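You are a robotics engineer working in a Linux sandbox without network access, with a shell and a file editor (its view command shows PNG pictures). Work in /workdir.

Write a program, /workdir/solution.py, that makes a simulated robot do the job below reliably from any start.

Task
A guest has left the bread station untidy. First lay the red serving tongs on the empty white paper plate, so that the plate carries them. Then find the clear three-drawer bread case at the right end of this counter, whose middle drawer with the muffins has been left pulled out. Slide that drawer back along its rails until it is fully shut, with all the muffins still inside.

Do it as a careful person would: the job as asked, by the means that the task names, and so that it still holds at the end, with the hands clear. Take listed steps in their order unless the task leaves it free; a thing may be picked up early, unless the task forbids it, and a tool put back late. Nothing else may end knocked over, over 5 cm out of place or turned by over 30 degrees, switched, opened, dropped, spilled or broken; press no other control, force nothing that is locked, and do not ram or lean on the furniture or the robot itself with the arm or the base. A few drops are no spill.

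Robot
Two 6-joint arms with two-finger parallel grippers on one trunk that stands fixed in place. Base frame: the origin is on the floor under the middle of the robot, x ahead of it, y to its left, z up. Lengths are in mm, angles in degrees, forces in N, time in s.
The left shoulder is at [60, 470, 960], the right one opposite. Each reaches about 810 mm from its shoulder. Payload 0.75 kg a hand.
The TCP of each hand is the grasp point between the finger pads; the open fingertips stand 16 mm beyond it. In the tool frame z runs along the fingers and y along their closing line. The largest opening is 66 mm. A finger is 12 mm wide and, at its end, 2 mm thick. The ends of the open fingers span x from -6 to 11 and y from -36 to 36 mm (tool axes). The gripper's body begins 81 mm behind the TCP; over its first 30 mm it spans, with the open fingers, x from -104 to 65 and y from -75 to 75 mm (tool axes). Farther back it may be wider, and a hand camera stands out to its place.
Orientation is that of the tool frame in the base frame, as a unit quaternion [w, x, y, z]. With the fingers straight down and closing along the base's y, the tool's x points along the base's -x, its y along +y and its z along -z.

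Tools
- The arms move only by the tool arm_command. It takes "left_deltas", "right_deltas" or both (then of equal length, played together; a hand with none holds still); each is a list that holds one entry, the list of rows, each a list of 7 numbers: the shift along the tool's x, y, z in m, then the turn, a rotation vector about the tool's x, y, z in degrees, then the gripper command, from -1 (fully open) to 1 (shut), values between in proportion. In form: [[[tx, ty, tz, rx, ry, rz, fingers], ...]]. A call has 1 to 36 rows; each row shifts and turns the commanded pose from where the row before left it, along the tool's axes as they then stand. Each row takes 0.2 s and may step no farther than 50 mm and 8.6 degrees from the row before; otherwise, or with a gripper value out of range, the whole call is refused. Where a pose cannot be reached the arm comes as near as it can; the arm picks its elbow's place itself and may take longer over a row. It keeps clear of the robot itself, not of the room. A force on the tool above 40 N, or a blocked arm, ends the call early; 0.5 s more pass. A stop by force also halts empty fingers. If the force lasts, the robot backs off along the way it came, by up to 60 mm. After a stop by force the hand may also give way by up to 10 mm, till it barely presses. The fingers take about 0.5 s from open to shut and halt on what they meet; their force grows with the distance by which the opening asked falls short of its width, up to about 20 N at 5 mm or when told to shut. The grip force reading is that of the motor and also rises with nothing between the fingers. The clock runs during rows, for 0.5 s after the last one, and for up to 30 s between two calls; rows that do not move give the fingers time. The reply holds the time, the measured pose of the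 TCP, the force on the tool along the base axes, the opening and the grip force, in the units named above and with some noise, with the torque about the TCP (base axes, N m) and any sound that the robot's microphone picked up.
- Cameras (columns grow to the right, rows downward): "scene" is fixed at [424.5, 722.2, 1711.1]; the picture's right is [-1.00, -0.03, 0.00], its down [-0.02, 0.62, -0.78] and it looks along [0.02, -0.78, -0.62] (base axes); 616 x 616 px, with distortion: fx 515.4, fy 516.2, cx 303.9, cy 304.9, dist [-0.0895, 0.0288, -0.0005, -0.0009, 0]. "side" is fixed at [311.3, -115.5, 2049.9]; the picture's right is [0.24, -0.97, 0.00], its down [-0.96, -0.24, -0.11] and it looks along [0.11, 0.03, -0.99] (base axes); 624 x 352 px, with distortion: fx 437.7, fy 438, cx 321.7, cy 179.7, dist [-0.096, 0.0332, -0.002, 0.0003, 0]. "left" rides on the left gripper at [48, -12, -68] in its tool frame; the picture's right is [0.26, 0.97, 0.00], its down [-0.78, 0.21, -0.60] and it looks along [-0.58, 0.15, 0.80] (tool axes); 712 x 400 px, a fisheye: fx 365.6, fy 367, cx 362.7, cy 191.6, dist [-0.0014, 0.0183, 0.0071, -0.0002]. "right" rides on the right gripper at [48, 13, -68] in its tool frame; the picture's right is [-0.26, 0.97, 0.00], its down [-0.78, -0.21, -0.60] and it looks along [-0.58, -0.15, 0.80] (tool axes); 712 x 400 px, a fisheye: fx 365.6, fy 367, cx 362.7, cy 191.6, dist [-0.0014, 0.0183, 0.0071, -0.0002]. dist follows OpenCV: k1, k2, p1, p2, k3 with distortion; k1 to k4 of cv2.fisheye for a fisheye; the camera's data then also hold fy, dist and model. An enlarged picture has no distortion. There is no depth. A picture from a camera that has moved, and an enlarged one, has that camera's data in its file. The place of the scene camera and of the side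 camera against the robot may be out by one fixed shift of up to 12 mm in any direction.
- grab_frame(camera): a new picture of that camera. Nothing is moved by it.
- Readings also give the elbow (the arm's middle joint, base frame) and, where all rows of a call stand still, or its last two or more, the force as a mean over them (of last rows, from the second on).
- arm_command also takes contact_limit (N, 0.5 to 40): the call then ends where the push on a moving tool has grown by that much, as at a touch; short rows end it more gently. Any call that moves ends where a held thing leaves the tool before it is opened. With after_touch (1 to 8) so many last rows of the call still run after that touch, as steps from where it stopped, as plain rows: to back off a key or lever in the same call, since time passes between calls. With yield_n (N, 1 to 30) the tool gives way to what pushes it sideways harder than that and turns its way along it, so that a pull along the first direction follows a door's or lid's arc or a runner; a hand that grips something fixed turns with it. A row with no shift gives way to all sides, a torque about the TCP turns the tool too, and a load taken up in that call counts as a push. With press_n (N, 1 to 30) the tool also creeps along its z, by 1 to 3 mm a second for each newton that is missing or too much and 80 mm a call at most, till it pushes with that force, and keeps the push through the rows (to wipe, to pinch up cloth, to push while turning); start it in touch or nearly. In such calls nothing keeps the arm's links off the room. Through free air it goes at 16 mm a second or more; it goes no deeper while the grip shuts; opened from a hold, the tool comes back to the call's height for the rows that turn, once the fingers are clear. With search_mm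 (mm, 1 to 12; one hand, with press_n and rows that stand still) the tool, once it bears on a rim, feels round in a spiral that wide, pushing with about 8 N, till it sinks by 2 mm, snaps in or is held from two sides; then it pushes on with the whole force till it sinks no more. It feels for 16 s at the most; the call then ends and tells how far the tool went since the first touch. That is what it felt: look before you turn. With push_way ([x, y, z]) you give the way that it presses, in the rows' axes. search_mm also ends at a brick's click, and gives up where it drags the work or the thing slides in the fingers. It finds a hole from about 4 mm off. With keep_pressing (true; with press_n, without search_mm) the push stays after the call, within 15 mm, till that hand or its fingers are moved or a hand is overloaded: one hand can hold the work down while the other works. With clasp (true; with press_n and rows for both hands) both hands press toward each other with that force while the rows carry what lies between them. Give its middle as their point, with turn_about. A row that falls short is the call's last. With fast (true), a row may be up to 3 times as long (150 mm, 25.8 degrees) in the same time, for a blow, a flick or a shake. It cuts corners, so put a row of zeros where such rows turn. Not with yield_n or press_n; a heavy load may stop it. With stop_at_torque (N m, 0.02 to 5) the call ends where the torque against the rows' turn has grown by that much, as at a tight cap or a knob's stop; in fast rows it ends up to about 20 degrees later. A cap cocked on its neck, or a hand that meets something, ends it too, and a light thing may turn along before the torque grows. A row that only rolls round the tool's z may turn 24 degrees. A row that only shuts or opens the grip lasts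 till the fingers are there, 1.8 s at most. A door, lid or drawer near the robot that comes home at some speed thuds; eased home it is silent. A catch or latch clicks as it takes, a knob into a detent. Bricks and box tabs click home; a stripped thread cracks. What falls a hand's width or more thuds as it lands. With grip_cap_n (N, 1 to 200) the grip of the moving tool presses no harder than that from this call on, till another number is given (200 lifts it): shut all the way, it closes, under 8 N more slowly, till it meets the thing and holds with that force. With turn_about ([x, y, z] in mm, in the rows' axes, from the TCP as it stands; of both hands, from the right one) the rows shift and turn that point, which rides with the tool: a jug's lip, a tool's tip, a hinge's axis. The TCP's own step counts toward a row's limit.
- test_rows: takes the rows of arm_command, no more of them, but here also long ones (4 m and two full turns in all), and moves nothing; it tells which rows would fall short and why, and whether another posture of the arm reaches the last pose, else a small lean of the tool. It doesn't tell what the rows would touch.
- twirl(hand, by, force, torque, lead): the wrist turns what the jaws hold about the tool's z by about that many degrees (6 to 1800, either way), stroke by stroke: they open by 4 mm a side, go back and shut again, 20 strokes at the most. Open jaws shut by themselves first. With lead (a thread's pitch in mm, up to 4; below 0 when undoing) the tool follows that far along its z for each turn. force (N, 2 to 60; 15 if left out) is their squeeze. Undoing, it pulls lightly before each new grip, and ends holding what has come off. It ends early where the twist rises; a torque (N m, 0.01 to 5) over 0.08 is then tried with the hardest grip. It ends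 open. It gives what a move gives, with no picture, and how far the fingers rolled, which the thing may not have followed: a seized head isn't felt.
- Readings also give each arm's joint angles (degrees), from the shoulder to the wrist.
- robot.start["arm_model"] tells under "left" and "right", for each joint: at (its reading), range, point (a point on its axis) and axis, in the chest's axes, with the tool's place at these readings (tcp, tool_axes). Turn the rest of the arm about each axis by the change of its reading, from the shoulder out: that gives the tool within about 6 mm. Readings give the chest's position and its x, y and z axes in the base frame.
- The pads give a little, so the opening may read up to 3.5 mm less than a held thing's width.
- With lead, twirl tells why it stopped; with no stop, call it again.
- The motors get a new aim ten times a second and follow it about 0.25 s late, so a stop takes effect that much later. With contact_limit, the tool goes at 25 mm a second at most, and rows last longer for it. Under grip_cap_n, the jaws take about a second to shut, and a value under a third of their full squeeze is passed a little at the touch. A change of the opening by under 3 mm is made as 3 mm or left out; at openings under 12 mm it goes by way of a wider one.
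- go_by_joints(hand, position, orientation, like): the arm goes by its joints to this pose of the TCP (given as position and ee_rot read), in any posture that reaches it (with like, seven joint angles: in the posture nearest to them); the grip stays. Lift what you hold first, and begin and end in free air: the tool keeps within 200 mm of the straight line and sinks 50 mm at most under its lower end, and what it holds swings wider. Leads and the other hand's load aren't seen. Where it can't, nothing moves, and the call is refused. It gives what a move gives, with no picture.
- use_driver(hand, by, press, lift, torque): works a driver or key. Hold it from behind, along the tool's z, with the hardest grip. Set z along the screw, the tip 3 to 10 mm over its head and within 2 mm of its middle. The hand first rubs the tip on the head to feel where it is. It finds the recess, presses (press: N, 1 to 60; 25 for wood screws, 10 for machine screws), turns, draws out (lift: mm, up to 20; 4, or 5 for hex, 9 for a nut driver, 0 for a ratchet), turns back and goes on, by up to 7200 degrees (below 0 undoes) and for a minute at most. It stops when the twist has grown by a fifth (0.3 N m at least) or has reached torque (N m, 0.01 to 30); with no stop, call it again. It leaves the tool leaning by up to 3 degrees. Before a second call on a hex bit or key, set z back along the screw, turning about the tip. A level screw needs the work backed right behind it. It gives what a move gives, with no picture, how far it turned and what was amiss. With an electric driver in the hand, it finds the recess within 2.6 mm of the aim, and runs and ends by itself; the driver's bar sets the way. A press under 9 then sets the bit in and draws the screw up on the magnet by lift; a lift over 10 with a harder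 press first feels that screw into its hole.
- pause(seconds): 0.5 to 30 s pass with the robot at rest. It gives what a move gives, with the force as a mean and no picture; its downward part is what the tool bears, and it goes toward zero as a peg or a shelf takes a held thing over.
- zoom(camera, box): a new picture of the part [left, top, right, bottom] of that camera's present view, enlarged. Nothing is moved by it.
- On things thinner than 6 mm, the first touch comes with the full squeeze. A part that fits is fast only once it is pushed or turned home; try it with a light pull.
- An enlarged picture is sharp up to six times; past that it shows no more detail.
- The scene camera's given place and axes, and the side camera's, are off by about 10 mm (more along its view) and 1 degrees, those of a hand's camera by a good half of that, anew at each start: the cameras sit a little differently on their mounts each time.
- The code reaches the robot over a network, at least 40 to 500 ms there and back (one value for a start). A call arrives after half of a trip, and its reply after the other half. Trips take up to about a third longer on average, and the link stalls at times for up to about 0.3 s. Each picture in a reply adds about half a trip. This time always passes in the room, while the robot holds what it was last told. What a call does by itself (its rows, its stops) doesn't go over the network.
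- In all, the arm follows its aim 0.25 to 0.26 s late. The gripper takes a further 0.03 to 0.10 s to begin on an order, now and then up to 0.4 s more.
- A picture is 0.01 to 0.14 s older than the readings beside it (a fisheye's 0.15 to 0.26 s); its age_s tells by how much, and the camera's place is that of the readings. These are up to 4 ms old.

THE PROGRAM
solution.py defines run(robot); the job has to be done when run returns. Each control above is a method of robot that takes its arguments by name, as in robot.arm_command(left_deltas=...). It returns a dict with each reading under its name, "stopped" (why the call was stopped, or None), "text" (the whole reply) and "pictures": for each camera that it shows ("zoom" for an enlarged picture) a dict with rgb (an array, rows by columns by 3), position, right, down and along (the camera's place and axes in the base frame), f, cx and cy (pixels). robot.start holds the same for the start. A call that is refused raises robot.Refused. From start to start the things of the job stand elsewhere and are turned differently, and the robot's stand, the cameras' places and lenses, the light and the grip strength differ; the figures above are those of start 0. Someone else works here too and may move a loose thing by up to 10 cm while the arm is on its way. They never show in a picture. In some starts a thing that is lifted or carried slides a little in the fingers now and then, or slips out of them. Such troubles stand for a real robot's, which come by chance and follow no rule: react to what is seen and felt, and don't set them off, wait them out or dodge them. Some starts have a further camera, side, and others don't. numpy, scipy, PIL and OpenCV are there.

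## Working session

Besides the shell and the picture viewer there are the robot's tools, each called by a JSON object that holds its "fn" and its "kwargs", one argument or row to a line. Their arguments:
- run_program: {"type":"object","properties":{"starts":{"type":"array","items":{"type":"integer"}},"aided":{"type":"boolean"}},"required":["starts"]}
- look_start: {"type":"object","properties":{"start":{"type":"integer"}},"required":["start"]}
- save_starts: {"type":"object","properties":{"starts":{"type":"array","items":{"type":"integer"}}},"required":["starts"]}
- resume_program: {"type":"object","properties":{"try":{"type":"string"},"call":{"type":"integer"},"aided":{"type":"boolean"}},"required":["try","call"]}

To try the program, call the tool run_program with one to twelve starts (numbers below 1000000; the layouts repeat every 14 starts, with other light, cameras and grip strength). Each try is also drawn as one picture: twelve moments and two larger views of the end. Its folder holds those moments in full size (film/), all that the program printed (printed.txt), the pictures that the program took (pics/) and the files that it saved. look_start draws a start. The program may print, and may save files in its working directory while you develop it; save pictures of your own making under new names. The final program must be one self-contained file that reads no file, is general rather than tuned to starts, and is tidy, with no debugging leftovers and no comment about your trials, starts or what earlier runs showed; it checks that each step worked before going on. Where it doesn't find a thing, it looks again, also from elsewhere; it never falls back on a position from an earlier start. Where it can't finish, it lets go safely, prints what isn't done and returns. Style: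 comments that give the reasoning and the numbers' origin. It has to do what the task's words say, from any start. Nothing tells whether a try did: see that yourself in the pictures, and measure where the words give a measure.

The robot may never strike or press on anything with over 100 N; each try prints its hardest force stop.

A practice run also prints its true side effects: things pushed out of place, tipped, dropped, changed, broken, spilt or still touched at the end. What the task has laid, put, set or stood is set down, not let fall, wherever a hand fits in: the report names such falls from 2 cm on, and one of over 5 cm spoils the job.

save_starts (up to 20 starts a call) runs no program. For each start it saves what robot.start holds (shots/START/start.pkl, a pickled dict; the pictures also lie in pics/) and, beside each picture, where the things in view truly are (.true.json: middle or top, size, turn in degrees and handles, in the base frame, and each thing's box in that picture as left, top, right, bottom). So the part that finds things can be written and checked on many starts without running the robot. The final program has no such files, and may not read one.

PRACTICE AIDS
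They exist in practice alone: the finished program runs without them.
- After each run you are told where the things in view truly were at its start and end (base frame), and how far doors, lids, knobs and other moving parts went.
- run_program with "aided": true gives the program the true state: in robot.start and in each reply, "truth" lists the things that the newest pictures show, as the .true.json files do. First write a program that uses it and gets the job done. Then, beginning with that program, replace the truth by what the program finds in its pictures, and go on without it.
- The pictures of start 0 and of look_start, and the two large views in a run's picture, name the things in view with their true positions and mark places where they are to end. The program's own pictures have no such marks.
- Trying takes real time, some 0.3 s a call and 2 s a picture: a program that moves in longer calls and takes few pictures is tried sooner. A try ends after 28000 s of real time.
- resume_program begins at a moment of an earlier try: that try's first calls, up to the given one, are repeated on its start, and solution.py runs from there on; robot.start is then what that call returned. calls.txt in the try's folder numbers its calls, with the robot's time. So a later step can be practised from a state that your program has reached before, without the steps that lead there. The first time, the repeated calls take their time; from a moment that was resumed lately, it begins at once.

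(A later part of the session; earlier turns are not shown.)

{"fn": "run_program", "kwargs": {
  "starts": [2,5,6,7,8,9,10,11,12,13],
  "aided": true
}}

```text
start 2: the program ran to its end; ended at 160 s after 94 calls; force stops 0; side effects: none; picture: runs/008_start2/film.png
truly, at the start (base frame, mm): roll tongs middle [591.0, 187.0, 880.0], turned 174.0 degrees; paper plate middle [564.0, 3.0, 873.0], turned -91.0 degrees; muffin drawer middle [648.0, -348.0, 1096.0], slid to 150.0 (shut 0.0, open 230.0); muffin middle [597.0, -487.0, 1104.0], turned -13.0 degrees; muffin middle [600.0, -393.0, 1104.0], turned 11.0 degrees; muffin middle [600.0, -301.0, 1104.0], turned 176.0 degrees; muffin middle [685.0, -488.0, 1104.0], turned -116.0 degrees; muffin middle [687.0, -395.0, 1104.0], turned 85.0 degrees; muffin middle [601.0, -210.0, 1104.0], turned 133.0 degrees; muffin middle [688.0, -304.0, 1104.0], turned 72.0 degrees
truly, at the end (base frame, mm): roll tongs middle [539.0, 13.0, 897.0], turned 120.0 degrees; paper plate middle [565.0, 3.0, 873.0], turned -92.0 degrees; muffin drawer middle [798.0, -351.0, 1096.0], slid to -0.0 (shut 0.0, open 230.0)
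truly, parts that move: muffin drawer slides from 0 (shut) to 230 (open) mm: 150 at the start, -0 to 150 on the way, -0 at the end; bagel toaster cancel button slides from 0 (shut) to 2 (open) mm: -0 at the start, -0 to -0 on the way, -0 at the end; bagel toaster browning dial turns from 0 (shut) to 250 (open) degrees: 100 at the start, 100 to 100 on the way, 100 at the end; bagel toaster lever slides from 0 (shut) to 76 (open) mm: -0 at the start, -0 to -0 on the way, -0 at the end; bread toaster browning dial turns from 0 (shut) to 250 (open) degrees: 100 at the start, 100 to 100 on the way, 100 at the end; bread toaster cancel button slides from 0 (shut) to 2 (open) mm: -0 at the start, -0 to -0 on the way, -0 at the end; bagel drawer slides from 0 (shut) to 230 (open) mm: -0 at the start, -0 to -0 on the way, -0 at the end
Done: the tongs lie on the plate and the drawer is shut.
cpu 14

start 5: the program ran to its end; ended at 198 s after 100 calls; force stops 0; side effects: none; picture: runs/008_start5/film.png
truly, at the start (base frame, mm): roll tongs middle [487.0, 247.0, 880.0], turned 64.0 degrees; paper plate middle [522.0, -40.0, 873.0], turned -87.0 degrees; muffin drawer middle [628.0, -386.0, 1096.0], slid to 150.0 (shut 0.0, open 230.0); muffin middle [582.0, -433.0, 1104.0], turned 15.0 degrees; muffin middle [585.0, -527.0, 1104.0], turned -10.0 degrees; muffin middle [577.0, -342.0, 1104.0], turned 179.0 degrees; muffin middle [573.0, -251.0, 1104.0], turned 136.0 degrees; muffin middle [670.0, -430.0, 1104.0], turned 89.0 degrees; muffin middle [673.0, -523.0, 1104.0], turned -112.0 degrees; muffin middle [665.0, -339.0, 1104.0], turned 75.0 degrees; muffin middle [661.0, -246.0, 1104.0], turned 50.0 degrees
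truly, at the end (base frame, mm): roll tongs middle [477.0, -40.0, 893.0], turned 132.0 degrees; paper plate middle [524.0, -41.0, 873.0], turned -88.0 degrees; muffin drawer middle [778.0, -379.0, 1096.0], slid to -0.0 (shut 0.0, open 230.0); muffin middle [732.0, -426.0, 1104.0], turned 15.0 degrees; muffin middle [735.0, -520.0, 1104.0], turned -10.0 degrees
truly, parts that move: muffin drawer slides from 0 (shut) to 230 (open) mm: 150 at the start, -0 to 150 on the way, -0 at the end; bread toaster browning dial turns from 0 (shut) to 250 (open) degrees: 100 at the start, 100 to 100 on the way, 100 at the end; bagel toaster browning dial turns from 0 (shut) to 250 (open) degrees: 100 at the start, 100 to 100 on the way, 100 at the end; bread toaster lever slides from 0 (shut) to 76 (open) mm: -0 at the start, -0 to -0 on the way, -0 at the end; bagel toaster lever slides from 0 (shut) to 76 (open) mm: -0 at the start, -0 to -0 on the way, -0 at the end; bagel toaster cancel button slides from 0 (shut) to 2 (open) mm: -0 at the start, -0 to -0 on the way, -0 at the end; bagel drawer slides from 0 (shut) to 230 (open) mm: -0 at the start, -0 to -0 on the way, -0 at the end
Done: the tongs lie on the plate and the drawer is shut.
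cpu 12

start 6: the program ran to its end; ended at 165 s after 104 calls; force stops 1, the hardest at 40 N; side effects: none; picture: runs/008_start6/film.png
truly, at the start (base frame, mm): roll tongs middle [505.0, 322.0, 880.0], turned 40.0 degrees; paper plate middle [490.0, 22.0, 873.0], turned -84.0 degrees; muffin drawer middle [616.0, -317.0, 1096.0], slid to 150.0 (shut 0.0, open 230.0); muffin middle [582.0, -460.0, 1104.0], turned -6.0 degrees; muffin middle [573.0, -367.0, 1104.0], turned 18.0 degrees; muffin middle [562.0, -276.0, 1104.0], turned -177.0 degrees; muffin middle [669.0, -451.0, 1104.0], turned -109.0 degrees; muffin middle [660.0, -358.0, 1104.0], turned 92.0 degrees; muffin middle [553.0, -186.0, 1104.0], turned 140.0 degrees; muffin middle [650.0, -268.0, 1104.0], turned 79.0 degrees; bread toaster browning dial middle [628.0, 539.0, 903.0], turned to 100.0 degrees (shut 0.0, open 250.0); bread toaster cancel button middle [625.0, 599.0, 903.0], slid to -0.0 (shut 0.0, open 2.0)
truly, at the end (base frame, mm): roll tongs middle [511.0, -1.0, 893.0], turned -69.0 degrees; paper plate middle [490.0, 21.0, 873.0], turned -84.0 degrees; muffin drawer middle [765.0, -301.0, 1096.0], slid to -0.0 (shut 0.0, open 230.0); muffin middle [731.0, -444.0, 1104.0], turned -6.0 degrees; muffin middle [722.0, -351.0, 1104.0], turned 18.0 degrees
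truly, parts that move: muffin drawer slides from 0 (shut) to 230 (open) mm: 150 at the start, -0 to 150 on the way, -0 at the end; bread toaster browning dial turns from 0 (shut) to 250 (open) degrees: 100 at the start, 100 to 100 on the way, 100 at the end; bread toaster cancel button slides from 0 (shut) to 2 (open) mm: -0 at the start, -0 to -0 on the way, -0 at the end; bagel toaster cancel button slides from 0 (shut) to 2 (open) mm: -0 at the start, -0 to -0 on the way, -0 at the end; bagel toaster browning dial turns from 0 (shut) to 250 (open) degrees: 100 at the start, 100 to 100 on the way, 100 at the end; bagel toaster lever slides from 0 (shut) to 76 (open) mm: -0 at the start, -0 to -0 on the way, -0 at the end; bread toaster lever slides from 0 (shut) to 76 (open) mm: -0 at the start, -0 to -0 on the way, -0 at the end; bagel drawer slides from 0 (shut) to 230 (open) mm: -0 at the start, -0 to -0 on the way, -0 at the end
Done: the tongs lie on the plate and the drawer is shut.
cpu 12

start 7: the program ran to its end; ended at 619 s after 309 calls; force stops 9, the hardest at 40 N; side effects: none; picture: runs/008_start7/film.png
truly, at the start (base frame, mm): roll tongs middle [512.0, -4.0, 880.0], turned 174.0 degrees; paper plate middle [492.0, -200.0, 873.0], turned -95.0 degrees; muffin drawer middle [553.0, -556.0, 1096.0], slid to 150.0 (shut 0.0, open 230.0); muffin middle [508.0, -506.0, 1104.0], turned 172.0 degrees; muffin middle [515.0, -415.0, 1104.0], turned 129.0 degrees; muffin middle [501.0, -597.0, 1104.0], turned 8.0 degrees; muffin middle [493.0, -691.0, 1104.0], turned -17.0 degrees; muffin middle [595.0, -515.0, 1104.0], turned 68.0 degrees; muffin middle [603.0, -422.0, 1104.0], turned 43.0 degrees; muffin middle [589.0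, -605.0, 1104.0], turned 82.0 degrees; muffin middle [580.0, -698.0, 1104.0], turned -119.0 degrees; muffin middle [685.0, -520.0, 1104.0], turned 92.0 degrees; bagel middle [661.0, -566.0, 1273.0]; bagel middle [674.0, -445.0, 1273.0]; muffin middle [691.0, -429.0, 1104.0], turned 156.0 degrees; muffin middle [676.0, -613.0, 1104.0], turned 92.0 degrees
truly, at the end (base frame, mm): roll tongs middle [475.0, -225.0, 894.0], turned -159.0 degrees; paper plate middle [491.0, -198.0, 873.0], turned -96.0 degrees; muffin drawer middle [702.0, -568.0, 1096.0], slid to -0.0 (shut 0.0, open 230.0); muffin middle [657.0, -518.0, 1104.0], turned 172.0 degrees; muffin middle [665.0, -428.0, 1104.0], turned 129.0 degrees; muffin middle [651.0, -609.0, 1104.0], turned 8.0 degrees; bagel middle [661.0, -566.0, 1273.0]; bagel middle [674.0, -445.0, 1273.0]; muffin middle [642.0, -703.0, 1104.0], turned -17.0 degrees; bagel middle [653.0, -684.0, 1273.0]; bagel drawer middle [702.0, -568.0, 1284.0], slid to -0.0 (shut 0.0, open 230.0); bread slice middle [705.0, -444.0, 967.0]; bread slice middle [694.0, -568.0, 967.0]
truly, parts that move: muffin drawer slides from 0 (shut) to 230 (open) mm: 150 at the start, -0 to 150 on the way, -0 at the end; bagel toaster browning dial turns from 0 (shut) to 250 (open) degrees: 100 at the start, 100 to 100 on the way, 100 at the end; bagel toaster cancel button slides from 0 (shut) to 2 (open) mm: -0 at the start, -0 to -0 on the way, -0 at the end; bagel toaster lever slides from 0 (shut) to 76 (open) mm: -0 at the start, -0 to -0 on the way, -0 at the end; bread toaster browning dial turns from 0 (shut) to 250 (open) degrees: 100 at the start, 100 to 100 on the way, 100 at the end; bread toaster cancel button slides from 0 (shut) to 2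 (open) mm: -0 at the start, -0 to -0 on the way, -0 at the end; bread toaster lever slides from 0 (shut) to 76 (open) mm: -0 at the start, -0 to -0 on the way, -0 at the end; bread cupboard door turns from 0 (shut) to 100 (open) degrees: 0 at the start, 0 to 0 on the way, 0 at the end
Trying again: the tongs call for another grip.
Trying again: the left arm was stopped in row 10 (left hand): the force on the tool passed its limit at 40 N (the readings are from after the stop); the commanded pose is now the measured one.
Trying again: the fingers stand on something.
Trying again: the fingers stand on something.
Trying again: the left arm was stopped in row 15 (left hand): the force on the tool passed its limit at 40 N (the readings are from after the stop); the commanded pose is now the measured one.
Done: the tongs lie on the plate and the drawer is shut.
cpu 91

start 8: the program ran to its end; ended at 149 s after 94 calls; force stops 0; side effects: none; picture: runs/008_start8/film.png
truly, at the start (base frame, mm): roll tongs middle [502.0, 188.0, 880.0], turned 153.0 degrees; paper plate middle [488.0, -26.0, 873.0], turned -90.0 degrees; muffin drawer middle [576.0, -376.0, 1096.0], slid to 150.0 (shut 0.0, open 230.0); muffin middle [526.0, -515.0, 1104.0], turned -13.0 degrees; muffin middle [528.0, -421.0, 1104.0], turned 12.0 degrees; muffin middle [527.0, -330.0, 1104.0], turned 176.0 degrees; muffin middle [614.0, -516.0, 1104.0], turned -115.0 degrees; muffin middle [615.0, -422.0, 1104.0], turned 86.0 degrees; muffin middle [528.0, -239.0, 1104.0], turned 133.0 degrees; muffin middle [615.0, -332.0, 1104.0], turned 72.0 degrees; muffin middle [616.0, -239.0, 1104.0], turned 47.0 degrees; bagel middle [685.0, -496.0, 1273.0]; muffin middle [703.0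, -515.0, 1104.0], turned -86.0 degrees; muffin middle [703.0, -424.0, 1104.0], turned 96.0 degrees; bagel middle [685.0, -378.0, 1273.0]; muffin middle [705.0, -331.0, 1104.0], turned 97.0 degrees
truly, at the end (base frame, mm): roll tongs middle [468.0, -11.0, 897.0], turned 116.0 degrees; paper plate middle [482.0, -28.0, 873.0], turned -86.0 degrees; muffin drawer middle [726.0, -378.0, 1096.0], slid to -0.0 (shut 0.0, open 230.0); muffin middle [676.0, -516.0, 1104.0], turned -13.0 degrees; muffin middle [678.0, -422.0, 1104.0], turned 12.0 degrees; bagel middle [685.0, -496.0, 1273.0]; muffin middle [677.0, -331.0, 1104.0], turned 176.0 degrees; bagel middle [685.0, -378.0, 1273.0]; muffin middle [678.0, -240.0, 1104.0], turned 133.0 degrees
truly, parts that move: muffin drawer slides from 0 (shut) to 230 (open) mm: 150 at the start, -0 to 150 on the way, -0 at the end; bagel toaster browning dial turns from 0 (shut) to 250 (open) degrees: 100 at the start, 100 to 100 on the way, 100 at the end; bagel toaster lever slides from 0 (shut) to 76 (open) mm: -0 at the start, -0 to -0 on the way, -0 at the end; bread toaster browning dial turns from 0 (shut) to 250 (open) degrees: 100 at the start, 100 to 100 on the way, 100 at the end; bagel toaster cancel button slides from 0 (shut) to 2 (open) mm: -0 at the start, -0 to -0 on the way, -0 at the end; bagel drawer slides from 0 (shut) to 230 (open) mm: -0 at the start, -0 to -0 on the way, -0 at the end
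Done: the tongs lie on the plate and the drawer is shut.
cpu 10

start 9: the program ran to its end; ended at 156 s after 91 calls; force stops 0; side effects: none; picture: runs/008_start9/film.png
truly, at the start (base frame, mm): roll tongs middle [493.0, 308.0, 880.0], turned -38.0 degrees; paper plate middle [482.0, 29.0, 873.0], turned -90.0 degrees; muffin drawer middle [570.0, -322.0, 1096.0], slid to 150.0 (shut 0.0, open 230.0); muffin middle [520.0, -460.0, 1104.0], turned -13.0 degrees; muffin middle [522.0, -366.0, 1104.0], turned 12.0 degrees; muffin middle [521.0, -275.0, 1104.0], turned 176.0 degrees; muffin middle [608.0, -461.0, 1104.0], turned -115.0 degrees; muffin middle [609.0, -368.0, 1104.0], turned 86.0 degrees; muffin middle [522.0, -184.0, 1104.0], turned 133.0 degrees; muffin middle [609.0, -277.0, 1104.0], turned 73.0 degrees; bagel middle [680.0, -441.0, 1273.0]; muffin middle [697.0, -460.0, 1104.0], turned -86.0 degrees; muffin middle [697.0, -369.0, 1104.0], turned 96.0 degrees; bagel middle [679.0, -324.0, 1273.0]; muffin middle [610.0, -184.0, 1104.0], turned 47.0 degrees; muffin middle [698.0, -276.0, 1104.0], turned 97.0 degrees
truly, at the end (base frame, mm): roll tongs middle [510.0, 23.0, 895.0], turned -72.0 degrees; paper plate middle [480.0, 27.0, 873.0], turned -91.0 degrees; muffin drawer middle [720.0, -323.0, 1096.0], slid to -0.0 (shut 0.0, open 230.0); muffin middle [670.0, -461.0, 1104.0], turned -13.0 degrees; muffin middle [672.0, -367.0, 1104.0], turned 12.0 degrees; bagel middle [680.0, -441.0, 1273.0]; muffin middle [671.0, -276.0, 1104.0], turned 176.0 degrees; bagel middle [679.0, -324.0, 1273.0]
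truly, parts that move: muffin drawer slides from 0 (shut) to 230 (open) mm: 150 at the start, -0 to 150 on the way, -0 at the end; bagel toaster cancel button slides from 0 (shut) to 2 (open) mm: -0 at the start, -0 to -0 on the way, -0 at the end; bagel toaster browning dial turns from 0 (shut) to 250 (open) degrees: 100 at the start, 100 to 100 on the way, 100 at the end; bread toaster browning dial turns from 0 (shut) to 250 (open) degrees: 100 at the start, 100 to 100 on the way, 100 at the end; bagel toaster lever slides from 0 (shut) to 76 (open) mm: -0 at the start, -0 to -0 on the way, -0 at the end; bread toaster cancel button slides from 0 (shut) to 2 (open) mm: -0 at the start, -0 to -0 on the way, -0 at the end; bagel drawer slides from 0 (shut) to 230 (open) mm: -0 at the start, -0 to -0 on the way, -0 at the end
Done: the tongs lie on the plate and the drawer is shut.
cpu 10

start 10: the program ran to its end; ended at 163 s after 94 calls; force stops 0; side effects: none; picture: runs/008_start10/film.png
truly, at the start (base frame, mm): roll tongs middle [503.0, 183.0, 880.0], turned 132.0 degrees; paper plate middle [491.0, -73.0, 873.0], turned -96.0 degrees; muffin drawer middle [546.0, -430.0, 1096.0], slid to 150.0 (shut 0.0, open 230.0); muffin middle [494.0, -470.0, 1104.0], turned 6.0 degrees; muffin middle [483.0, -563.0, 1104.0], turned -18.0 degrees; muffin middle [502.0, -379.0, 1104.0], turned 171.0 degrees; muffin middle [511.0, -289.0, 1104.0], turned 128.0 degrees; muffin middle [581.0, -480.0, 1104.0], turned 81.0 degrees; muffin middle [571.0, -572.0, 1104.0], turned -120.0 degrees; muffin middle [590.0, -389.0, 1104.0], turned 67.0 degrees; muffin middle [599.0, -297.0, 1104.0], turned 42.0 degrees; muffin middle [669.0, -489.0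, 1104.0], turned 91.0 degrees; bagel middle [644.0, -560.0, 1273.0]; bagel middle [654.0, -442.0, 1273.0]; muffin middle [660.0, -580.0, 1104.0], turned -91.0 degrees; muffin middle [678.0, -397.0, 1104.0], turned 91.0 degrees
truly, at the end (base frame, mm): roll tongs middle [468.0, -64.0, 897.0], turned 120.0 degrees; paper plate middle [497.0, -71.0, 873.0], turned -100.0 degrees; muffin drawer middle [695.0, -445.0, 1096.0], slid to -0.0 (shut 0.0, open 230.0); muffin middle [646.0, -485.0, 1104.0], turned 7.0 degrees; muffin middle [635.0, -579.0, 1104.0], turned -18.0 degrees; muffin middle [653.0, -394.0, 1104.0], turned 171.0 degrees; bagel middle [644.0, -560.0, 1273.0]; bagel middle [654.0, -442.0, 1273.0]; muffin middle [663.0, -304.0, 1104.0], turned 129.0 degrees; bagel middle [670.0, -321.0, 1273.0]; bagel drawer middle [695.0, -445.0, 1284.0], slid to -0.0 (shut 0.0, open 230.0); muffin middle [732.0, -495.0, 1104.0], turned 80.0 degrees; muffin middle [722.0, -587.0, 1104.0], turned -120.0 degrees
truly, parts that move: muffin drawer slides from 0 (shut) to 230 (open) mm: 150 at the start, -0 to 150 on the way, -0 at the end; bagel toaster cancel button slides from 0 (shut) to 2 (open) mm: -0 at the start, -0 to -0 on the way, -0 at the end; bagel toaster browning dial turns from 0 (shut) to 250 (open) degrees: 100 at the start, 100 to 100 on the way, 100 at the end; bread toaster browning dial turns from 0 (shut) to 250 (open) degrees: 100 at the start, 100 to 100 on the way, 100 at the end; bread toaster cancel button slides from 0 (shut) to 2 (open) mm: -0 at the start, -0 to -0 on the way, -0 at the end; bagel toaster lever slides from 0 (shut) to 76 (open) mm: -0 at the start, -0 to -0 on the way, -0 at the end; bagel drawer slides from 0 (shut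) to 230 (open) mm: -0 at the start, -0 to -0 on the way, -0 at the end
Done: the tongs lie on the plate and the drawer is shut.
cpu 10

start 11: the program ran to its end; ended at 145 s after 95 calls; force stops 0; side effects: none; picture: runs/008_start11/film.png
truly, at the start (base frame, mm): roll tongs middle [450.0, 283.0, 880.0], turned 57.0 degrees; paper plate middle [473.0, 38.0, 873.0], turned -86.0 degrees; muffin drawer middle [585.0, -306.0, 1096.0], slid to 150.0 (shut 0.0, open 230.0); muffin middle [544.0, -447.0, 1104.0], turned -9.0 degrees; muffin middle [540.0, -353.0, 1104.0], turned 16.0 degrees; muffin middle [532.0, -263.0, 1104.0], turned -180.0 degrees; muffin middle [632.0, -442.0, 1104.0], turned -111.0 degrees; muffin middle [627.0, -349.0, 1104.0], turned 90.0 degrees; muffin middle [527.0, -172.0, 1104.0], turned 137.0 degrees; muffin middle [621.0, -258.0, 1104.0], turned 76.0 degrees; bagel middle [702.0, -417.0, 1273.0]; muffin middle [721.0, -435.0, 1104.0], turned -82.0 degrees; bread toaster browning dial middle [632.0, 549.0, 903.0], turned to 100.0 degrees (shut 0.0, open 250.0); muffin middle [715.0, -344.0, 1104.0], turned 100.0 degrees; muffin middle [615.0, -166.0, 1104.0], turned 51.0 degrees; bread toaster cancel button middle [632.0, 609.0, 903.0], slid to -0.0 (shut 0.0, open 2.0)
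truly, at the end (base frame, mm): roll tongs middle [447.0, 59.0, 893.0], turned 107.0 degrees; paper plate middle [474.0, 37.0, 873.0], turned -87.0 degrees; muffin drawer middle [734.0, -296.0, 1096.0], slid to -0.0 (shut 0.0, open 230.0); muffin middle [694.0, -438.0, 1104.0], turned -9.0 degrees; muffin middle [689.0, -344.0, 1104.0], turned 16.0 degrees; bagel middle [702.0, -417.0, 1273.0]; muffin middle [682.0, -253.0, 1104.0], turned -180.0 degrees; bagel middle [693.0, -300.0, 1273.0]
truly, parts that move: muffin drawer slides from 0 (shut) to 230 (open) mm: 150 at the start, -0 to 150 on the way, -0 at the end; bread toaster browning dial turns from 0 (shut) to 250 (open) degrees: 100 at the start, 100 to 100 on the way, 100 at the end; bread toaster cancel button slides from 0 (shut) to 2 (open) mm: -0 at the start, -0 to -0 on the way, -0 at the end; bagel toaster cancel button slides from 0 (shut) to 2 (open) mm: -0 at the start, -0 to -0 on the way, -0 at the end; bagel toaster browning dial turns from 0 (shut) to 250 (open) degrees: 100 at the start, 100 to 100 on the way, 100 at the end; bagel toaster lever slides from 0 (shut) to 76 (open) mm: -0 at the start, -0 to -0 on the way, -0 at the end; bagel drawer slides from 0 (shut) to 230 (open) mm: -0 at the start, -0 to -0 on the way, -0 at the end
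Done: the tongs lie on the plate and the drawer is shut.
cpu 12

start 12: the program ran to its end; ended at 208 s after 105 calls; force stops 0; side effects: none; picture: runs/008_start12/film.png
truly, at the start (base frame, mm): roll tongs middle [519.0, 250.0, 880.0], turned -26.0 degrees; paper plate middle [506.0, 7.0, 873.0], turned -83.0 degrees; muffin drawer middle [638.0, -329.0, 1096.0], slid to 150.0 (shut 0.0, open 230.0); muffin middle [606.0, -473.0, 1104.0], turned -5.0 degrees; muffin middle [596.0, -380.0, 1104.0], turned 19.0 degrees; muffin middle [583.0, -290.0, 1104.0], turned -176.0 degrees; muffin middle [572.0, -199.0, 1104.0], turned 141.0 degrees; muffin middle [693.0, -462.0, 1104.0], turned -108.0 degrees; muffin middle [683.0, -370.0, 1104.0], turned 93.0 degrees; muffin middle [671.0, -280.0, 1104.0], turned 80.0 degrees; bread toaster browning dial middle [635.0, 527.0, 903.0], turned to 100.0 degrees (shut 0.0, open 250.0)
truly, at the end (base frame, mm): roll tongs middle [539.0, -14.0, 893.0], turned -59.0 degrees; paper plate middle [513.0, 9.0, 873.0], turned -80.0 degrees; muffin drawer middle [787.0, -311.0, 1096.0], slid to -0.0 (shut 0.0, open 230.0)
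truly, parts that move: muffin drawer slides from 0 (shut) to 230 (open) mm: 150 at the start, -0 to 150 on the way, -0 at the end; bread toaster browning dial turns from 0 (shut) to 250 (open) degrees: 100 at the start, 100 to 100 on the way, 100 at the end; bagel toaster cancel button slides from 0 (shut) to 2 (open) mm: -0 at the start, -0 to -0 on the way, -0 at the end; bagel toaster browning dial turns from 0 (shut) to 250 (open) degrees: 100 at the start, 100 to 100 on the way, 100 at the end; bagel toaster lever slides from 0 (shut) to 76 (open) mm: -0 at the start, -0 to -0 on the way, -0 at the end; bread toaster cancel button slides from 0 (shut) to 2 (open) mm: -0 at the start, -0 to -0 on the way, -0 at the end; bread toaster lever slides from 0 (shut) to 76 (open) mm: -0 at the start, -0 to -0 on the way, -0 at the end; bagel drawer slides from 0 (shut) to 230 (open) mm: -0 at the start, -0 to -0 on the way, -0 at the end
Done: the tongs lie on the plate and the drawer is shut.
cpu 15

start 13: the program ran to its end; ended at 145 s after 95 calls; force stops 0; side effects: none; picture: runs/008_start13/film.png
truly, at the start (base frame, mm): roll tongs middle [493.0, 253.0, 880.0], turned -98.0 degrees; paper plate middle [529.0, -19.0, 873.0], turned -90.0 degrees; muffin drawer middle [619.0, -369.0, 1096.0], slid to 150.0 (shut 0.0, open 230.0); muffin middle [570.0, -508.0, 1104.0], turned -12.0 degrees; muffin middle [571.0, -414.0, 1104.0], turned 12.0 degrees; muffin middle [570.0, -323.0, 1104.0], turned 177.0 degrees; muffin middle [658.0, -508.0, 1104.0], turned -115.0 degrees; muffin middle [570.0, -232.0, 1104.0], turned 134.0 degrees; muffin middle [659.0, -415.0, 1104.0], turned 86.0 degrees; muffin middle [658.0, -324.0, 1104.0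], turned 73.0 degrees; muffin middle [658.0, -232.0, 1104.0], turned 48.0 degrees; bagel middle [730.0, -488.0, 1273.0]
truly, at the end (base frame, mm): roll tongs middle [548.0, -21.0, 894.0], turned -61.0 degrees; paper plate middle [529.0, -24.0, 873.0], turned -91.0 degrees; muffin drawer middle [769.0, -369.0, 1096.0], slid to -0.0 (shut 0.0, open 230.0); muffin middle [721.0, -508.0, 1104.0], turned -12.0 degrees; muffin middle [722.0, -414.0, 1104.0], turned 12.0 degrees; bagel middle [730.0, -488.0, 1273.0]
truly, parts that move: muffin drawer slides from 0 (shut) to 230 (open) mm: 150 at the start, -0 to 150 on the way, -0 at the end; bread toaster browning dial turns from 0 (shut) to 250 (open) degrees: 100 at the start, 100 to 100 on the way, 100 at the end; bagel toaster cancel button slides from 0 (shut) to 2 (open) mm: -0 at the start, -0 to -0 on the way, -0 at the end; bagel toaster browning dial turns from 0 (shut) to 250 (open) degrees: 100 at the start, 100 to 100 on the way, 100 at the end; bread toaster lever slides from 0 (shut) to 76 (open) mm: -0 at the start, -0 to -0 on the way, -0 at the end; bagel toaster lever slides from 0 (shut) to 76 (open) mm: -0 at the start, -0 to -0 on the way, -0 at the end; bagel drawer slides from 0 (shut) to 230 (open) mm: -0 at the start, -0 to -0 on the way, -0 at the end
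Done: the tongs lie on the plate and the drawer is shut.
cpu 11
```

```bash
cd /workdir && sed 's/ (the readings are from after.*//; s/the force on the tool passed its limit/FORCE/' runs/008_start7/trace.txt | grep -v '^## best' | cut -c1-210 | sed -n 1,150p
```

```text
  1 t5 l 22 [  61.3  709.3 1153.6] F [  1.  -9. -11.] w 66.0 T[545, 8, 880] y174 t0 f865 P[492, -200, 873] D150.0 
  2 pic scene 
  3 pic scene 
  4 pic scene 
  5 pic scene 
  6 pic scene 
  7 pic scene 
## tongs 0.96 1.00 [531.8   1.1 879.5] 174.70 off 219.36
  8 t17 r 14 [ 200.6 -272.4 1153.1] F [ 2.  0. -1.] w 66.0  
  9 t22 r 20 [400.9  10.9 996.2] F [-12. -28.  -7.] w 66.0  
 10 pic right 
## hand 0 0.99 0.54 [544.4  13.4 868.5] 173.89 [-0.  -1.8 -0. ] (0.83 [-1.6 -2.8 -4.7])
 11 pic scene 
## tie scene (0.96 0.84 1.01 [10.8 18.2  0.3]) [0. 0. 0.]
## plan [right plate=1 cost 13.58 margin -25 short 34 start [511.  17. 873.  -6.  37.] end [ 475. -201.  899.   20.]] [left plate=0 cost 2.73 margin 10 short 17 start [527.  15. 873.  -6.  37.] end [463. -12. 8
!! Trying again: the tongs call for another grip.
 12 t33 r 24 [ 159.9 -248.  1146. ] F [ -1.   2. -10.] w 66.0  
 13 t38 r 18 [ 300.2 -468.5 1154.5] F [6. 0. 3.] w 66.0  
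 14 pic scene 
 15 pic scene 
## tongs 0.96 1.00 [542.6  19.3 879.4] 174.68 off 217.41
 16 t51 l 34 [ 212.4  287.9 1155.6] F [-4.  7. -5.] w 66.0  
 17 t55 l 18 [428.1  31.6 995.8] F [-11.  22.  -6.] w 66.0  
 18 pic left 
## hand 0 0.99 0.53 [540.1  18.5 862.8] 178.09 [ 5.4 -4.2  0.2] (0.85 [ 3.1 -3.8 -7.8])
 19 pic scene 
## tie scene (0.97 0.84 -3.03 [-5.5  8.1  0.3]) [10.8 18.2  0. ]
## plan [left plate=0 cost 2.73 margin 10 short 17 start [523.  19. 868.  -2.  37.] end [458.  -3. 885.   0.]] [left plate=0 cost 2.73 margin 10 short 17 start [523.  19. 868.  -2.  37.] end [458.  -3. 885.   0
 20 t64 l 9 [479.5  18.2 936.6] F [-15.  23.  -2.] w 66.0 T[581, 96, 880] y-155 t0 f865 
 21 pic left 
## hand 1 0.98 0.42 [566.7 106.6 862.1] -151.00 [ 1.4 -2.9  0. ] (0.85 [ 3.1 -3.8 -7.8])
 22 t68 l 7 [464.   21.3 960.5] F [  0.   2. -10.] w 66.0  
 23 pic scene 
## tie scene (0.96 0.85 -3.20 [-10.3   6.2   0.3]) [ 5.4 26.3  0. ]
## plan [left plate=0 cost 4.57 margin -9 short 0 start [567. 107. 867.  29.  37.] end [464.   3. 885.  -0.]] [left plate=0 cost 4.57 margin -9 short 0 start [567. 107. 867.  29.  37.] end [464.   3. 885.  -0.]
 24 t76 l 11 [ 474.9   55.4 1010.5] F [-18.  27.  -9.] w 66.0  
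 25 t78 l 5 [482.5  59.6 982.8] F [-9. 13. -2.] w 66.0  
 26 pic left 
## hand 0 0.99 0.49 [574.8 103.  861.2] -152.04 [ 4.9 -5.4  0.2] (0.85 [ 3.1 -3.8 -7.8])
 27 t81 l 9 [538.7  84.3 935.2] F [-21.  23.  -2.] w 66.0  
 28 pic left 
## hand 1 1.00 0.43 [570.   98.5 870.5] -151.76 [ 5.3 -4.9  0.2] (0.85 [ 3.1 -3.8 -7.8])
 29 t84 l 6 [571.1  97.7 913.6] F [-26.  27.  -3.] w 66.0  
 30 pic left 
## hand 2 1.00 0.43 [574.9 100.1 872.4] -151.54 [ 5.6 -5.1  0.3] (0.85 [ 3.1 -3.8 -7.8])
 31 t86 l 5 [575.   99.2 896.1] F [ 3. -4.  6.] w 66.0  
 32 t87 l 2 [575.8  99.8 890.1] F [ 8. -9.  7.] w 66.0  
 33 t88 l 2 [575.1 100.6 883.6] F [ 2. -2.  4.] w 66.0  
 34 t89 l 2 [575.2 100.7 882.2] F [-9. 10.  4.] w 66.0  
 35 t90 l 2 [575.5  99.9 879.8] F [ 3. -3.  5.] w 66.0  
 36 t91 l 2 [576.3  99.6 877.5] F [ 16. -21.  11.] w 65.2  
 37 t92 l 2 [576.3  99.7 877.6] F [-19.  17.   3.] w 65.5  
@@ bottom pose [576.3  99.7 877.6  28.8  37.6  -0.4] lead [-1.2  1.6 -0.1  0.4 -0.7 -0.5] w 65.5
 38 t95 l 4 [575.8  99.6 876.8] F [ 3. -5.  5.] w 11.8 T[578, 105, 881] y-163 t2 f864 
@@ gripped pose [575.8  99.6 876.8  28.7  37.3  -0.4] lead [-0.7  1.7  0.7  0.4 -0.4 -0.4] w 11.8
 39 t97 l 8 [573.9 100.3 914.9] F [ 6. -8.  2.] w 11.8 T[576, 107, 919] y-163 t3 f901 
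@@ lifted pose [573.9 100.3 914.9  27.9  36.5   0.8] lead [ 1.2  1.   7.6  1.   0.1 -1.2] w 11.8
 40 pic left T[576, 108, 917] y-163 t3 f899
 41 pic scene 
## tie scene (0.94 0.68 -2.62 [ 11.1 -11.7  -0.2]) [-5.  32.5  0. ]
## carry [left plate=0 cost 6.70 margin -15 short -1 start [574. 100. 870.  28.  37.] end [476.  -8. 885.  -0.]]
 42 t102 l 6 [555.8  87.6 915.6] F [-25.  28.  -5.] w 11.8 T[559, 94, 919] y-167 t4 f899 ['stopped in row 6 (left hand): FORCE at 40 N
 43 t104 l 9 [557.3  90.1 909.4] F [-22.  24.  -5.] w 11.8 T[561, 97, 913] y-167 t4 f893 ['stopped in row 7 (left hand): FORCE at 40 N
 44 t106 l 12 [558.1  88.  916.6] F [-13.  16.  -3.] w 11.8 T[561, 95, 920] y-167 t3 f901 ['stopped in row 10 (left hand): FORCE at 40 N
!! Trying again: the left arm was stopped in row 10 (left hand): FORCE at 40 N
 45 t108 l 2 [557.6  88.2 918. ] F [-20.  21.  -2.] w 11.8 T[561, 95, 922] y-167 t4 f902 
 46 t109 l 2 [557.7  87.7 910.5] F [ 11. -13.   4.] w 11.8 T[561, 94, 914] y-167 t4 f895 
 47 t110 l 2 [557.3  87.8 905.3] F [ 12. -14.   4.] w 11.8 T[561, 94, 909] y-167 t4 f889 
 48 t111 l 2 [557.7  87.2 905.3] F [ 2. -3.  3.] w 11.8 T[561, 94, 909] y-167 t3 f889 
 49 t112 l 2 [556.8  87.8 895.9] F [ 12. -14.   4.] w 11.8 T[560, 94, 899] y-167 t4 f879 
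 50 t113 l 2 [557.7  87.3 894.9] F [ 10. -12.   4.] w 11.8 T[561, 93, 898] y-167 t3 f879 
 51 t115 l 2 [558.   87.  893.3] F [  8. -10.   4.] w 11.8 T[561, 93, 897] y-167 t3 f878 
 52 t116 l 2 [557.2  88.  893.4] F [-18.  22.  -4.] w 11.8 T[561, 94, 897] y-167 t4 f877 
 53 t118 l 4 [557.3  88.1 893.5] F [-10.  12.  -1.] w 24.0 T[561, 88, 898] y-164 t6 f865 
 54 t119 l 4 [557.5  88.3 893.6] F [-10.  11.  -2.] w 36.5 T[562, 83, 897] y-162 t6 f865 
 55 t121 l 4 [558.   88.5 894.1] F [ 8. -8.  3.] w 65.5 T[564, 82, 880] y-162 t0 f865 
 56 t124 l 10 [551.5  86.6 962.2] F [-19.  21.  -4.] w 65.5  
 57 t125 l 9 [550.8  87.  975.6] F [-4.  6.  2.] w 65.5  ['left hand out of reach, approached as far as the arm can: row 3 (row 3: the arm is stretched; short by 8.0 mm and 0.0 degrees)']
 58 t131 l 25 [ 221.1  297.7 1163.9] F [ 4. -6. -0.] w 65.5  
 59 t139 l 36 [  54.4  715.  1150.9] F [  1. -10.  -8.] w 65.5  
 60 t140 l 1 [  53.9  715.  1150.8] F [  2. -10.  -8.] w 65.5  
 61 pic scene 
 62 pic scene 
## tongs 0.95 1.00 [556.6  89.7 878.7] -160.52 off 287.64
 63 t154 l 36 [ 216.7  300.9 1163.5] F [ -2.   4. -10.] w 65.5  
 64 t155 l 1 [ 216.8  300.5 1164.1] F [ -4.   6. -13.] w 65.5  
 65 t160 l 20 [ 446.4   56.6 1017.4] F [-13.  26.  -8.] w 65.5  
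 66 pic left 
## hand 0 0.99 0.42 [557.2  89.6 859.9] -158.17 [ 4.1 -6.7  0.2] (0.85 [ 3.1 -3.8 -7.8])
 67 pic scene 
## tie scene (0.96 0.84 -2.64 [-3.1  8.4 -0. ]) [ 6.1 20.8  0. ]
## plan [left plate=0 cost 2.94 margin 2 short 0 start [557.  90. 865.  22.  37.] end [472.  -0. 885.   0.]] [left plate=0 cost 2.94 margin 2 short 0 start [557.  90. 865.  22.  37.] end [472.  -0. 885.   0.]]
 68 t168 l 11 [519.7  72.  943.6] F [-21.  25.  -4.] w 65.5  
 69 t170 l 5 [519.9  73.3 963.5] F [ 16. -22.   5.] w 65.5  
 70 pic left 
## hand 1 0.99 0.41 [568.3  91.7 862.3] -158.04 [ 5.8 -6.6  0.3] (0.85 [ 3.1 -3.8 -7.8])
 71 t173 l 9 [567.7  93.9 917.1] F [-21.  22.  -1.] w 65.5  
 72 t174 l 3 [569.9  92.2 914.1] F [-25.  28.  -4.] w 65.5  
 73 pic left 
## hand 2 1.00 0.37 [571.3  93.1 869.9] -158.02 [ 9.  -5.9  0.5] (0.85 [ 3.1 -3.8 -7.8])
 74 t176 l 5 [571.7  90.  901.6] F [ 6. -8.  6.] w 65.5  
 75 t178 l 2 [571.6  89.7 899.2] F [ 4. -4.  6.] w 65.5  
 76 t179 l 2 [570.1  92.4 904.4] F [-19.  20.  -5.] w 65.5  
@@ bottom pose [570.1  92.4 904.4  22.   36.8   0.5] lead [  0.1  -3.9 -12.2  -0.9  -0.2   0.8] w 65.5
!! Trying again: the fingers stand on something.
 77 t182 l 11 [564.   91.8 984.9] F [-7. 10.  1.] w 65.5  
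 78 t183 l 10 [564.   91.8 984.9] F [-7.  9.  0.] w 65.5  ['left hand out of reach, approached as far as the arm can: row 1 (row 1: the arm is stretched; short by 8.0 mm and 0.0 degrees)']
 79 t188 l 25 [ 223.   306.5 1157.5] F [ 5. -5. -1.] w 65.5  
 80 t196 l 36 [  54.4  719.7 1136.9] F [  1. -11. -12.] w 65.5  
 81 t197 l 1 [  53.5  720.  1137. ] F [  1. -11. -13.] w 65.5  
 82 pic scene 
 83 pic scene 
## tongs 0.95 1.00 [553.5  98.4 879.1] -160.70 off 287.92
 84 t211 l 36 [ 226.4  314.  1157.8] F [-2.  4. -9.] w 65.5  
 85 t212 l 1 [ 226.   313.5 1157.8] F [-2.  4. -9.] w 65.5  
 86 t216 l 19 [ 463.    76.1 1018.4] F [-15.  24.  -7.] w 65.5  
 87 pic left 
## hand 0 0.99 0.37 [572.1  92.  853.8] -158.09 [ 0.7 -8.1  0. ] (0.85 [ 3.1 -3.8 -7.8])
 88 pic scene 
## tie scene (0.96 0.79 -2.64 [13.8  5.1 -0.2]) [ 3.  29.3  0. ]
## plan [left plate=0 cost 3.84 margin 1 short 17 start [556.  86. 859.  22.  37.] end [469.   4. 885.   0.]] [left plate=0 cost 3.84 margin 1 short 17 start [556.  86. 859.  22.  37.] end [469.   4. 885.   0.]
 89 t225 l 11 [519.7  69.3 936.5] F [-21.  26.  -3.] w 65.5  
 90 t227 l 5 [519.4  69.  963.4] F [ 11. -15.   6.] w 65.5  
 91 pic left 
## hand 1 0.99 0.46 [578.   97.1 856.8] -157.98 [ 7.6 -6.9  0.5] (0.85 [ 3.1 -3.8 -7.8])
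 92 t230 l 9 [561.5  88.2 912.1] F [-1. -1.  6.] w 65.5  
 93 t231 l 3 [562.3  90.6 910.3] F [ 0. -2.  4.] w 65.5  
 94 pic left 
## hand 2 1.00 0.42 [560.1  88.7 872.8] -158.01 [ 7.3 -5.1  0.3] (0.85 [ 3.1 -3.8 -7.8])
 95 t234 l 7 [546.5  86.8 931. ] F [ 26. -29.   0.] w 65.5  
 96 t235 l 5 [543.6  83.5 933.7] F [-20.  22.  -6.] w 65.5  ['stopped in row 5 (left hand): FORCE at 40 N
 97 t237 l 5 [538.7  73.5 941.7] F [-23.  28.  -6.] w 65.5  
 98 pic left 
## hand 2 1.00 0.37 [558.4  87.4 869.3] -157.86 [ 5.3 -5.7  0.3] (0.85 [ 3.1 -3.8 -7.8])
 99 t239 l 5 [539.7  75.4 917.9] F [ 5. -7.  7.] w 65.5  
100 t241 l 3 [541.9  82.2 904.6] F [  8. -12.   4.] w 65.5  
101 pic left 
## hand 2 1.00 0.53 [551.8  86.9 873.5] -157.66 [ 5.7 -4.3  0.2] (0.85 [ 3.1 -3.8 -7.8])
102 t243 l 6 [539.3  85.5 902.3] F [ 18. -20.   2.] w 65.5  
103 t244 l 2 [538.9  84.9 899.2] F [ 18. -21.   2.] w 65.5  
104 t245 l 2 [539.2  84.3 898.7] F [ 11. -12.   1.] w 65.5  
105 t246 l 2 [539.2  84.2 898.7] F [ 4. -5.  2.] w 65.5  
106 t248 l 2 [538.8  84.9 893.7] F [ 14. -16.   2.] w 65.5  
107 t249 l 2 [538.7  84.8 892.3] F [ 14. -15.   2.] w 65.5  
108 t250 l 2 [538.7  84.8 889.1] F [ 12. -14.   4.] w 65.5  
109 t251 l 2 [539.2  84.4 888.2] F [ 10. -13.   5.] w 65.5  
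110 t252 l 2 [539.6  83.7 887.8] F [ 4. -5.  5.] w 65.5  
111 t253 l 2 [539.1  84.7 888.6] F [-17.  21.  -3.] w 65.5  
@@ bottom pose [539.1  84.7 888.6  22.   36.9   0.8] lead [-0.2 -0.8 -1.4  0.   0.1 -0.1] w 65.5
!! Trying again: the fingers stand on something.
```

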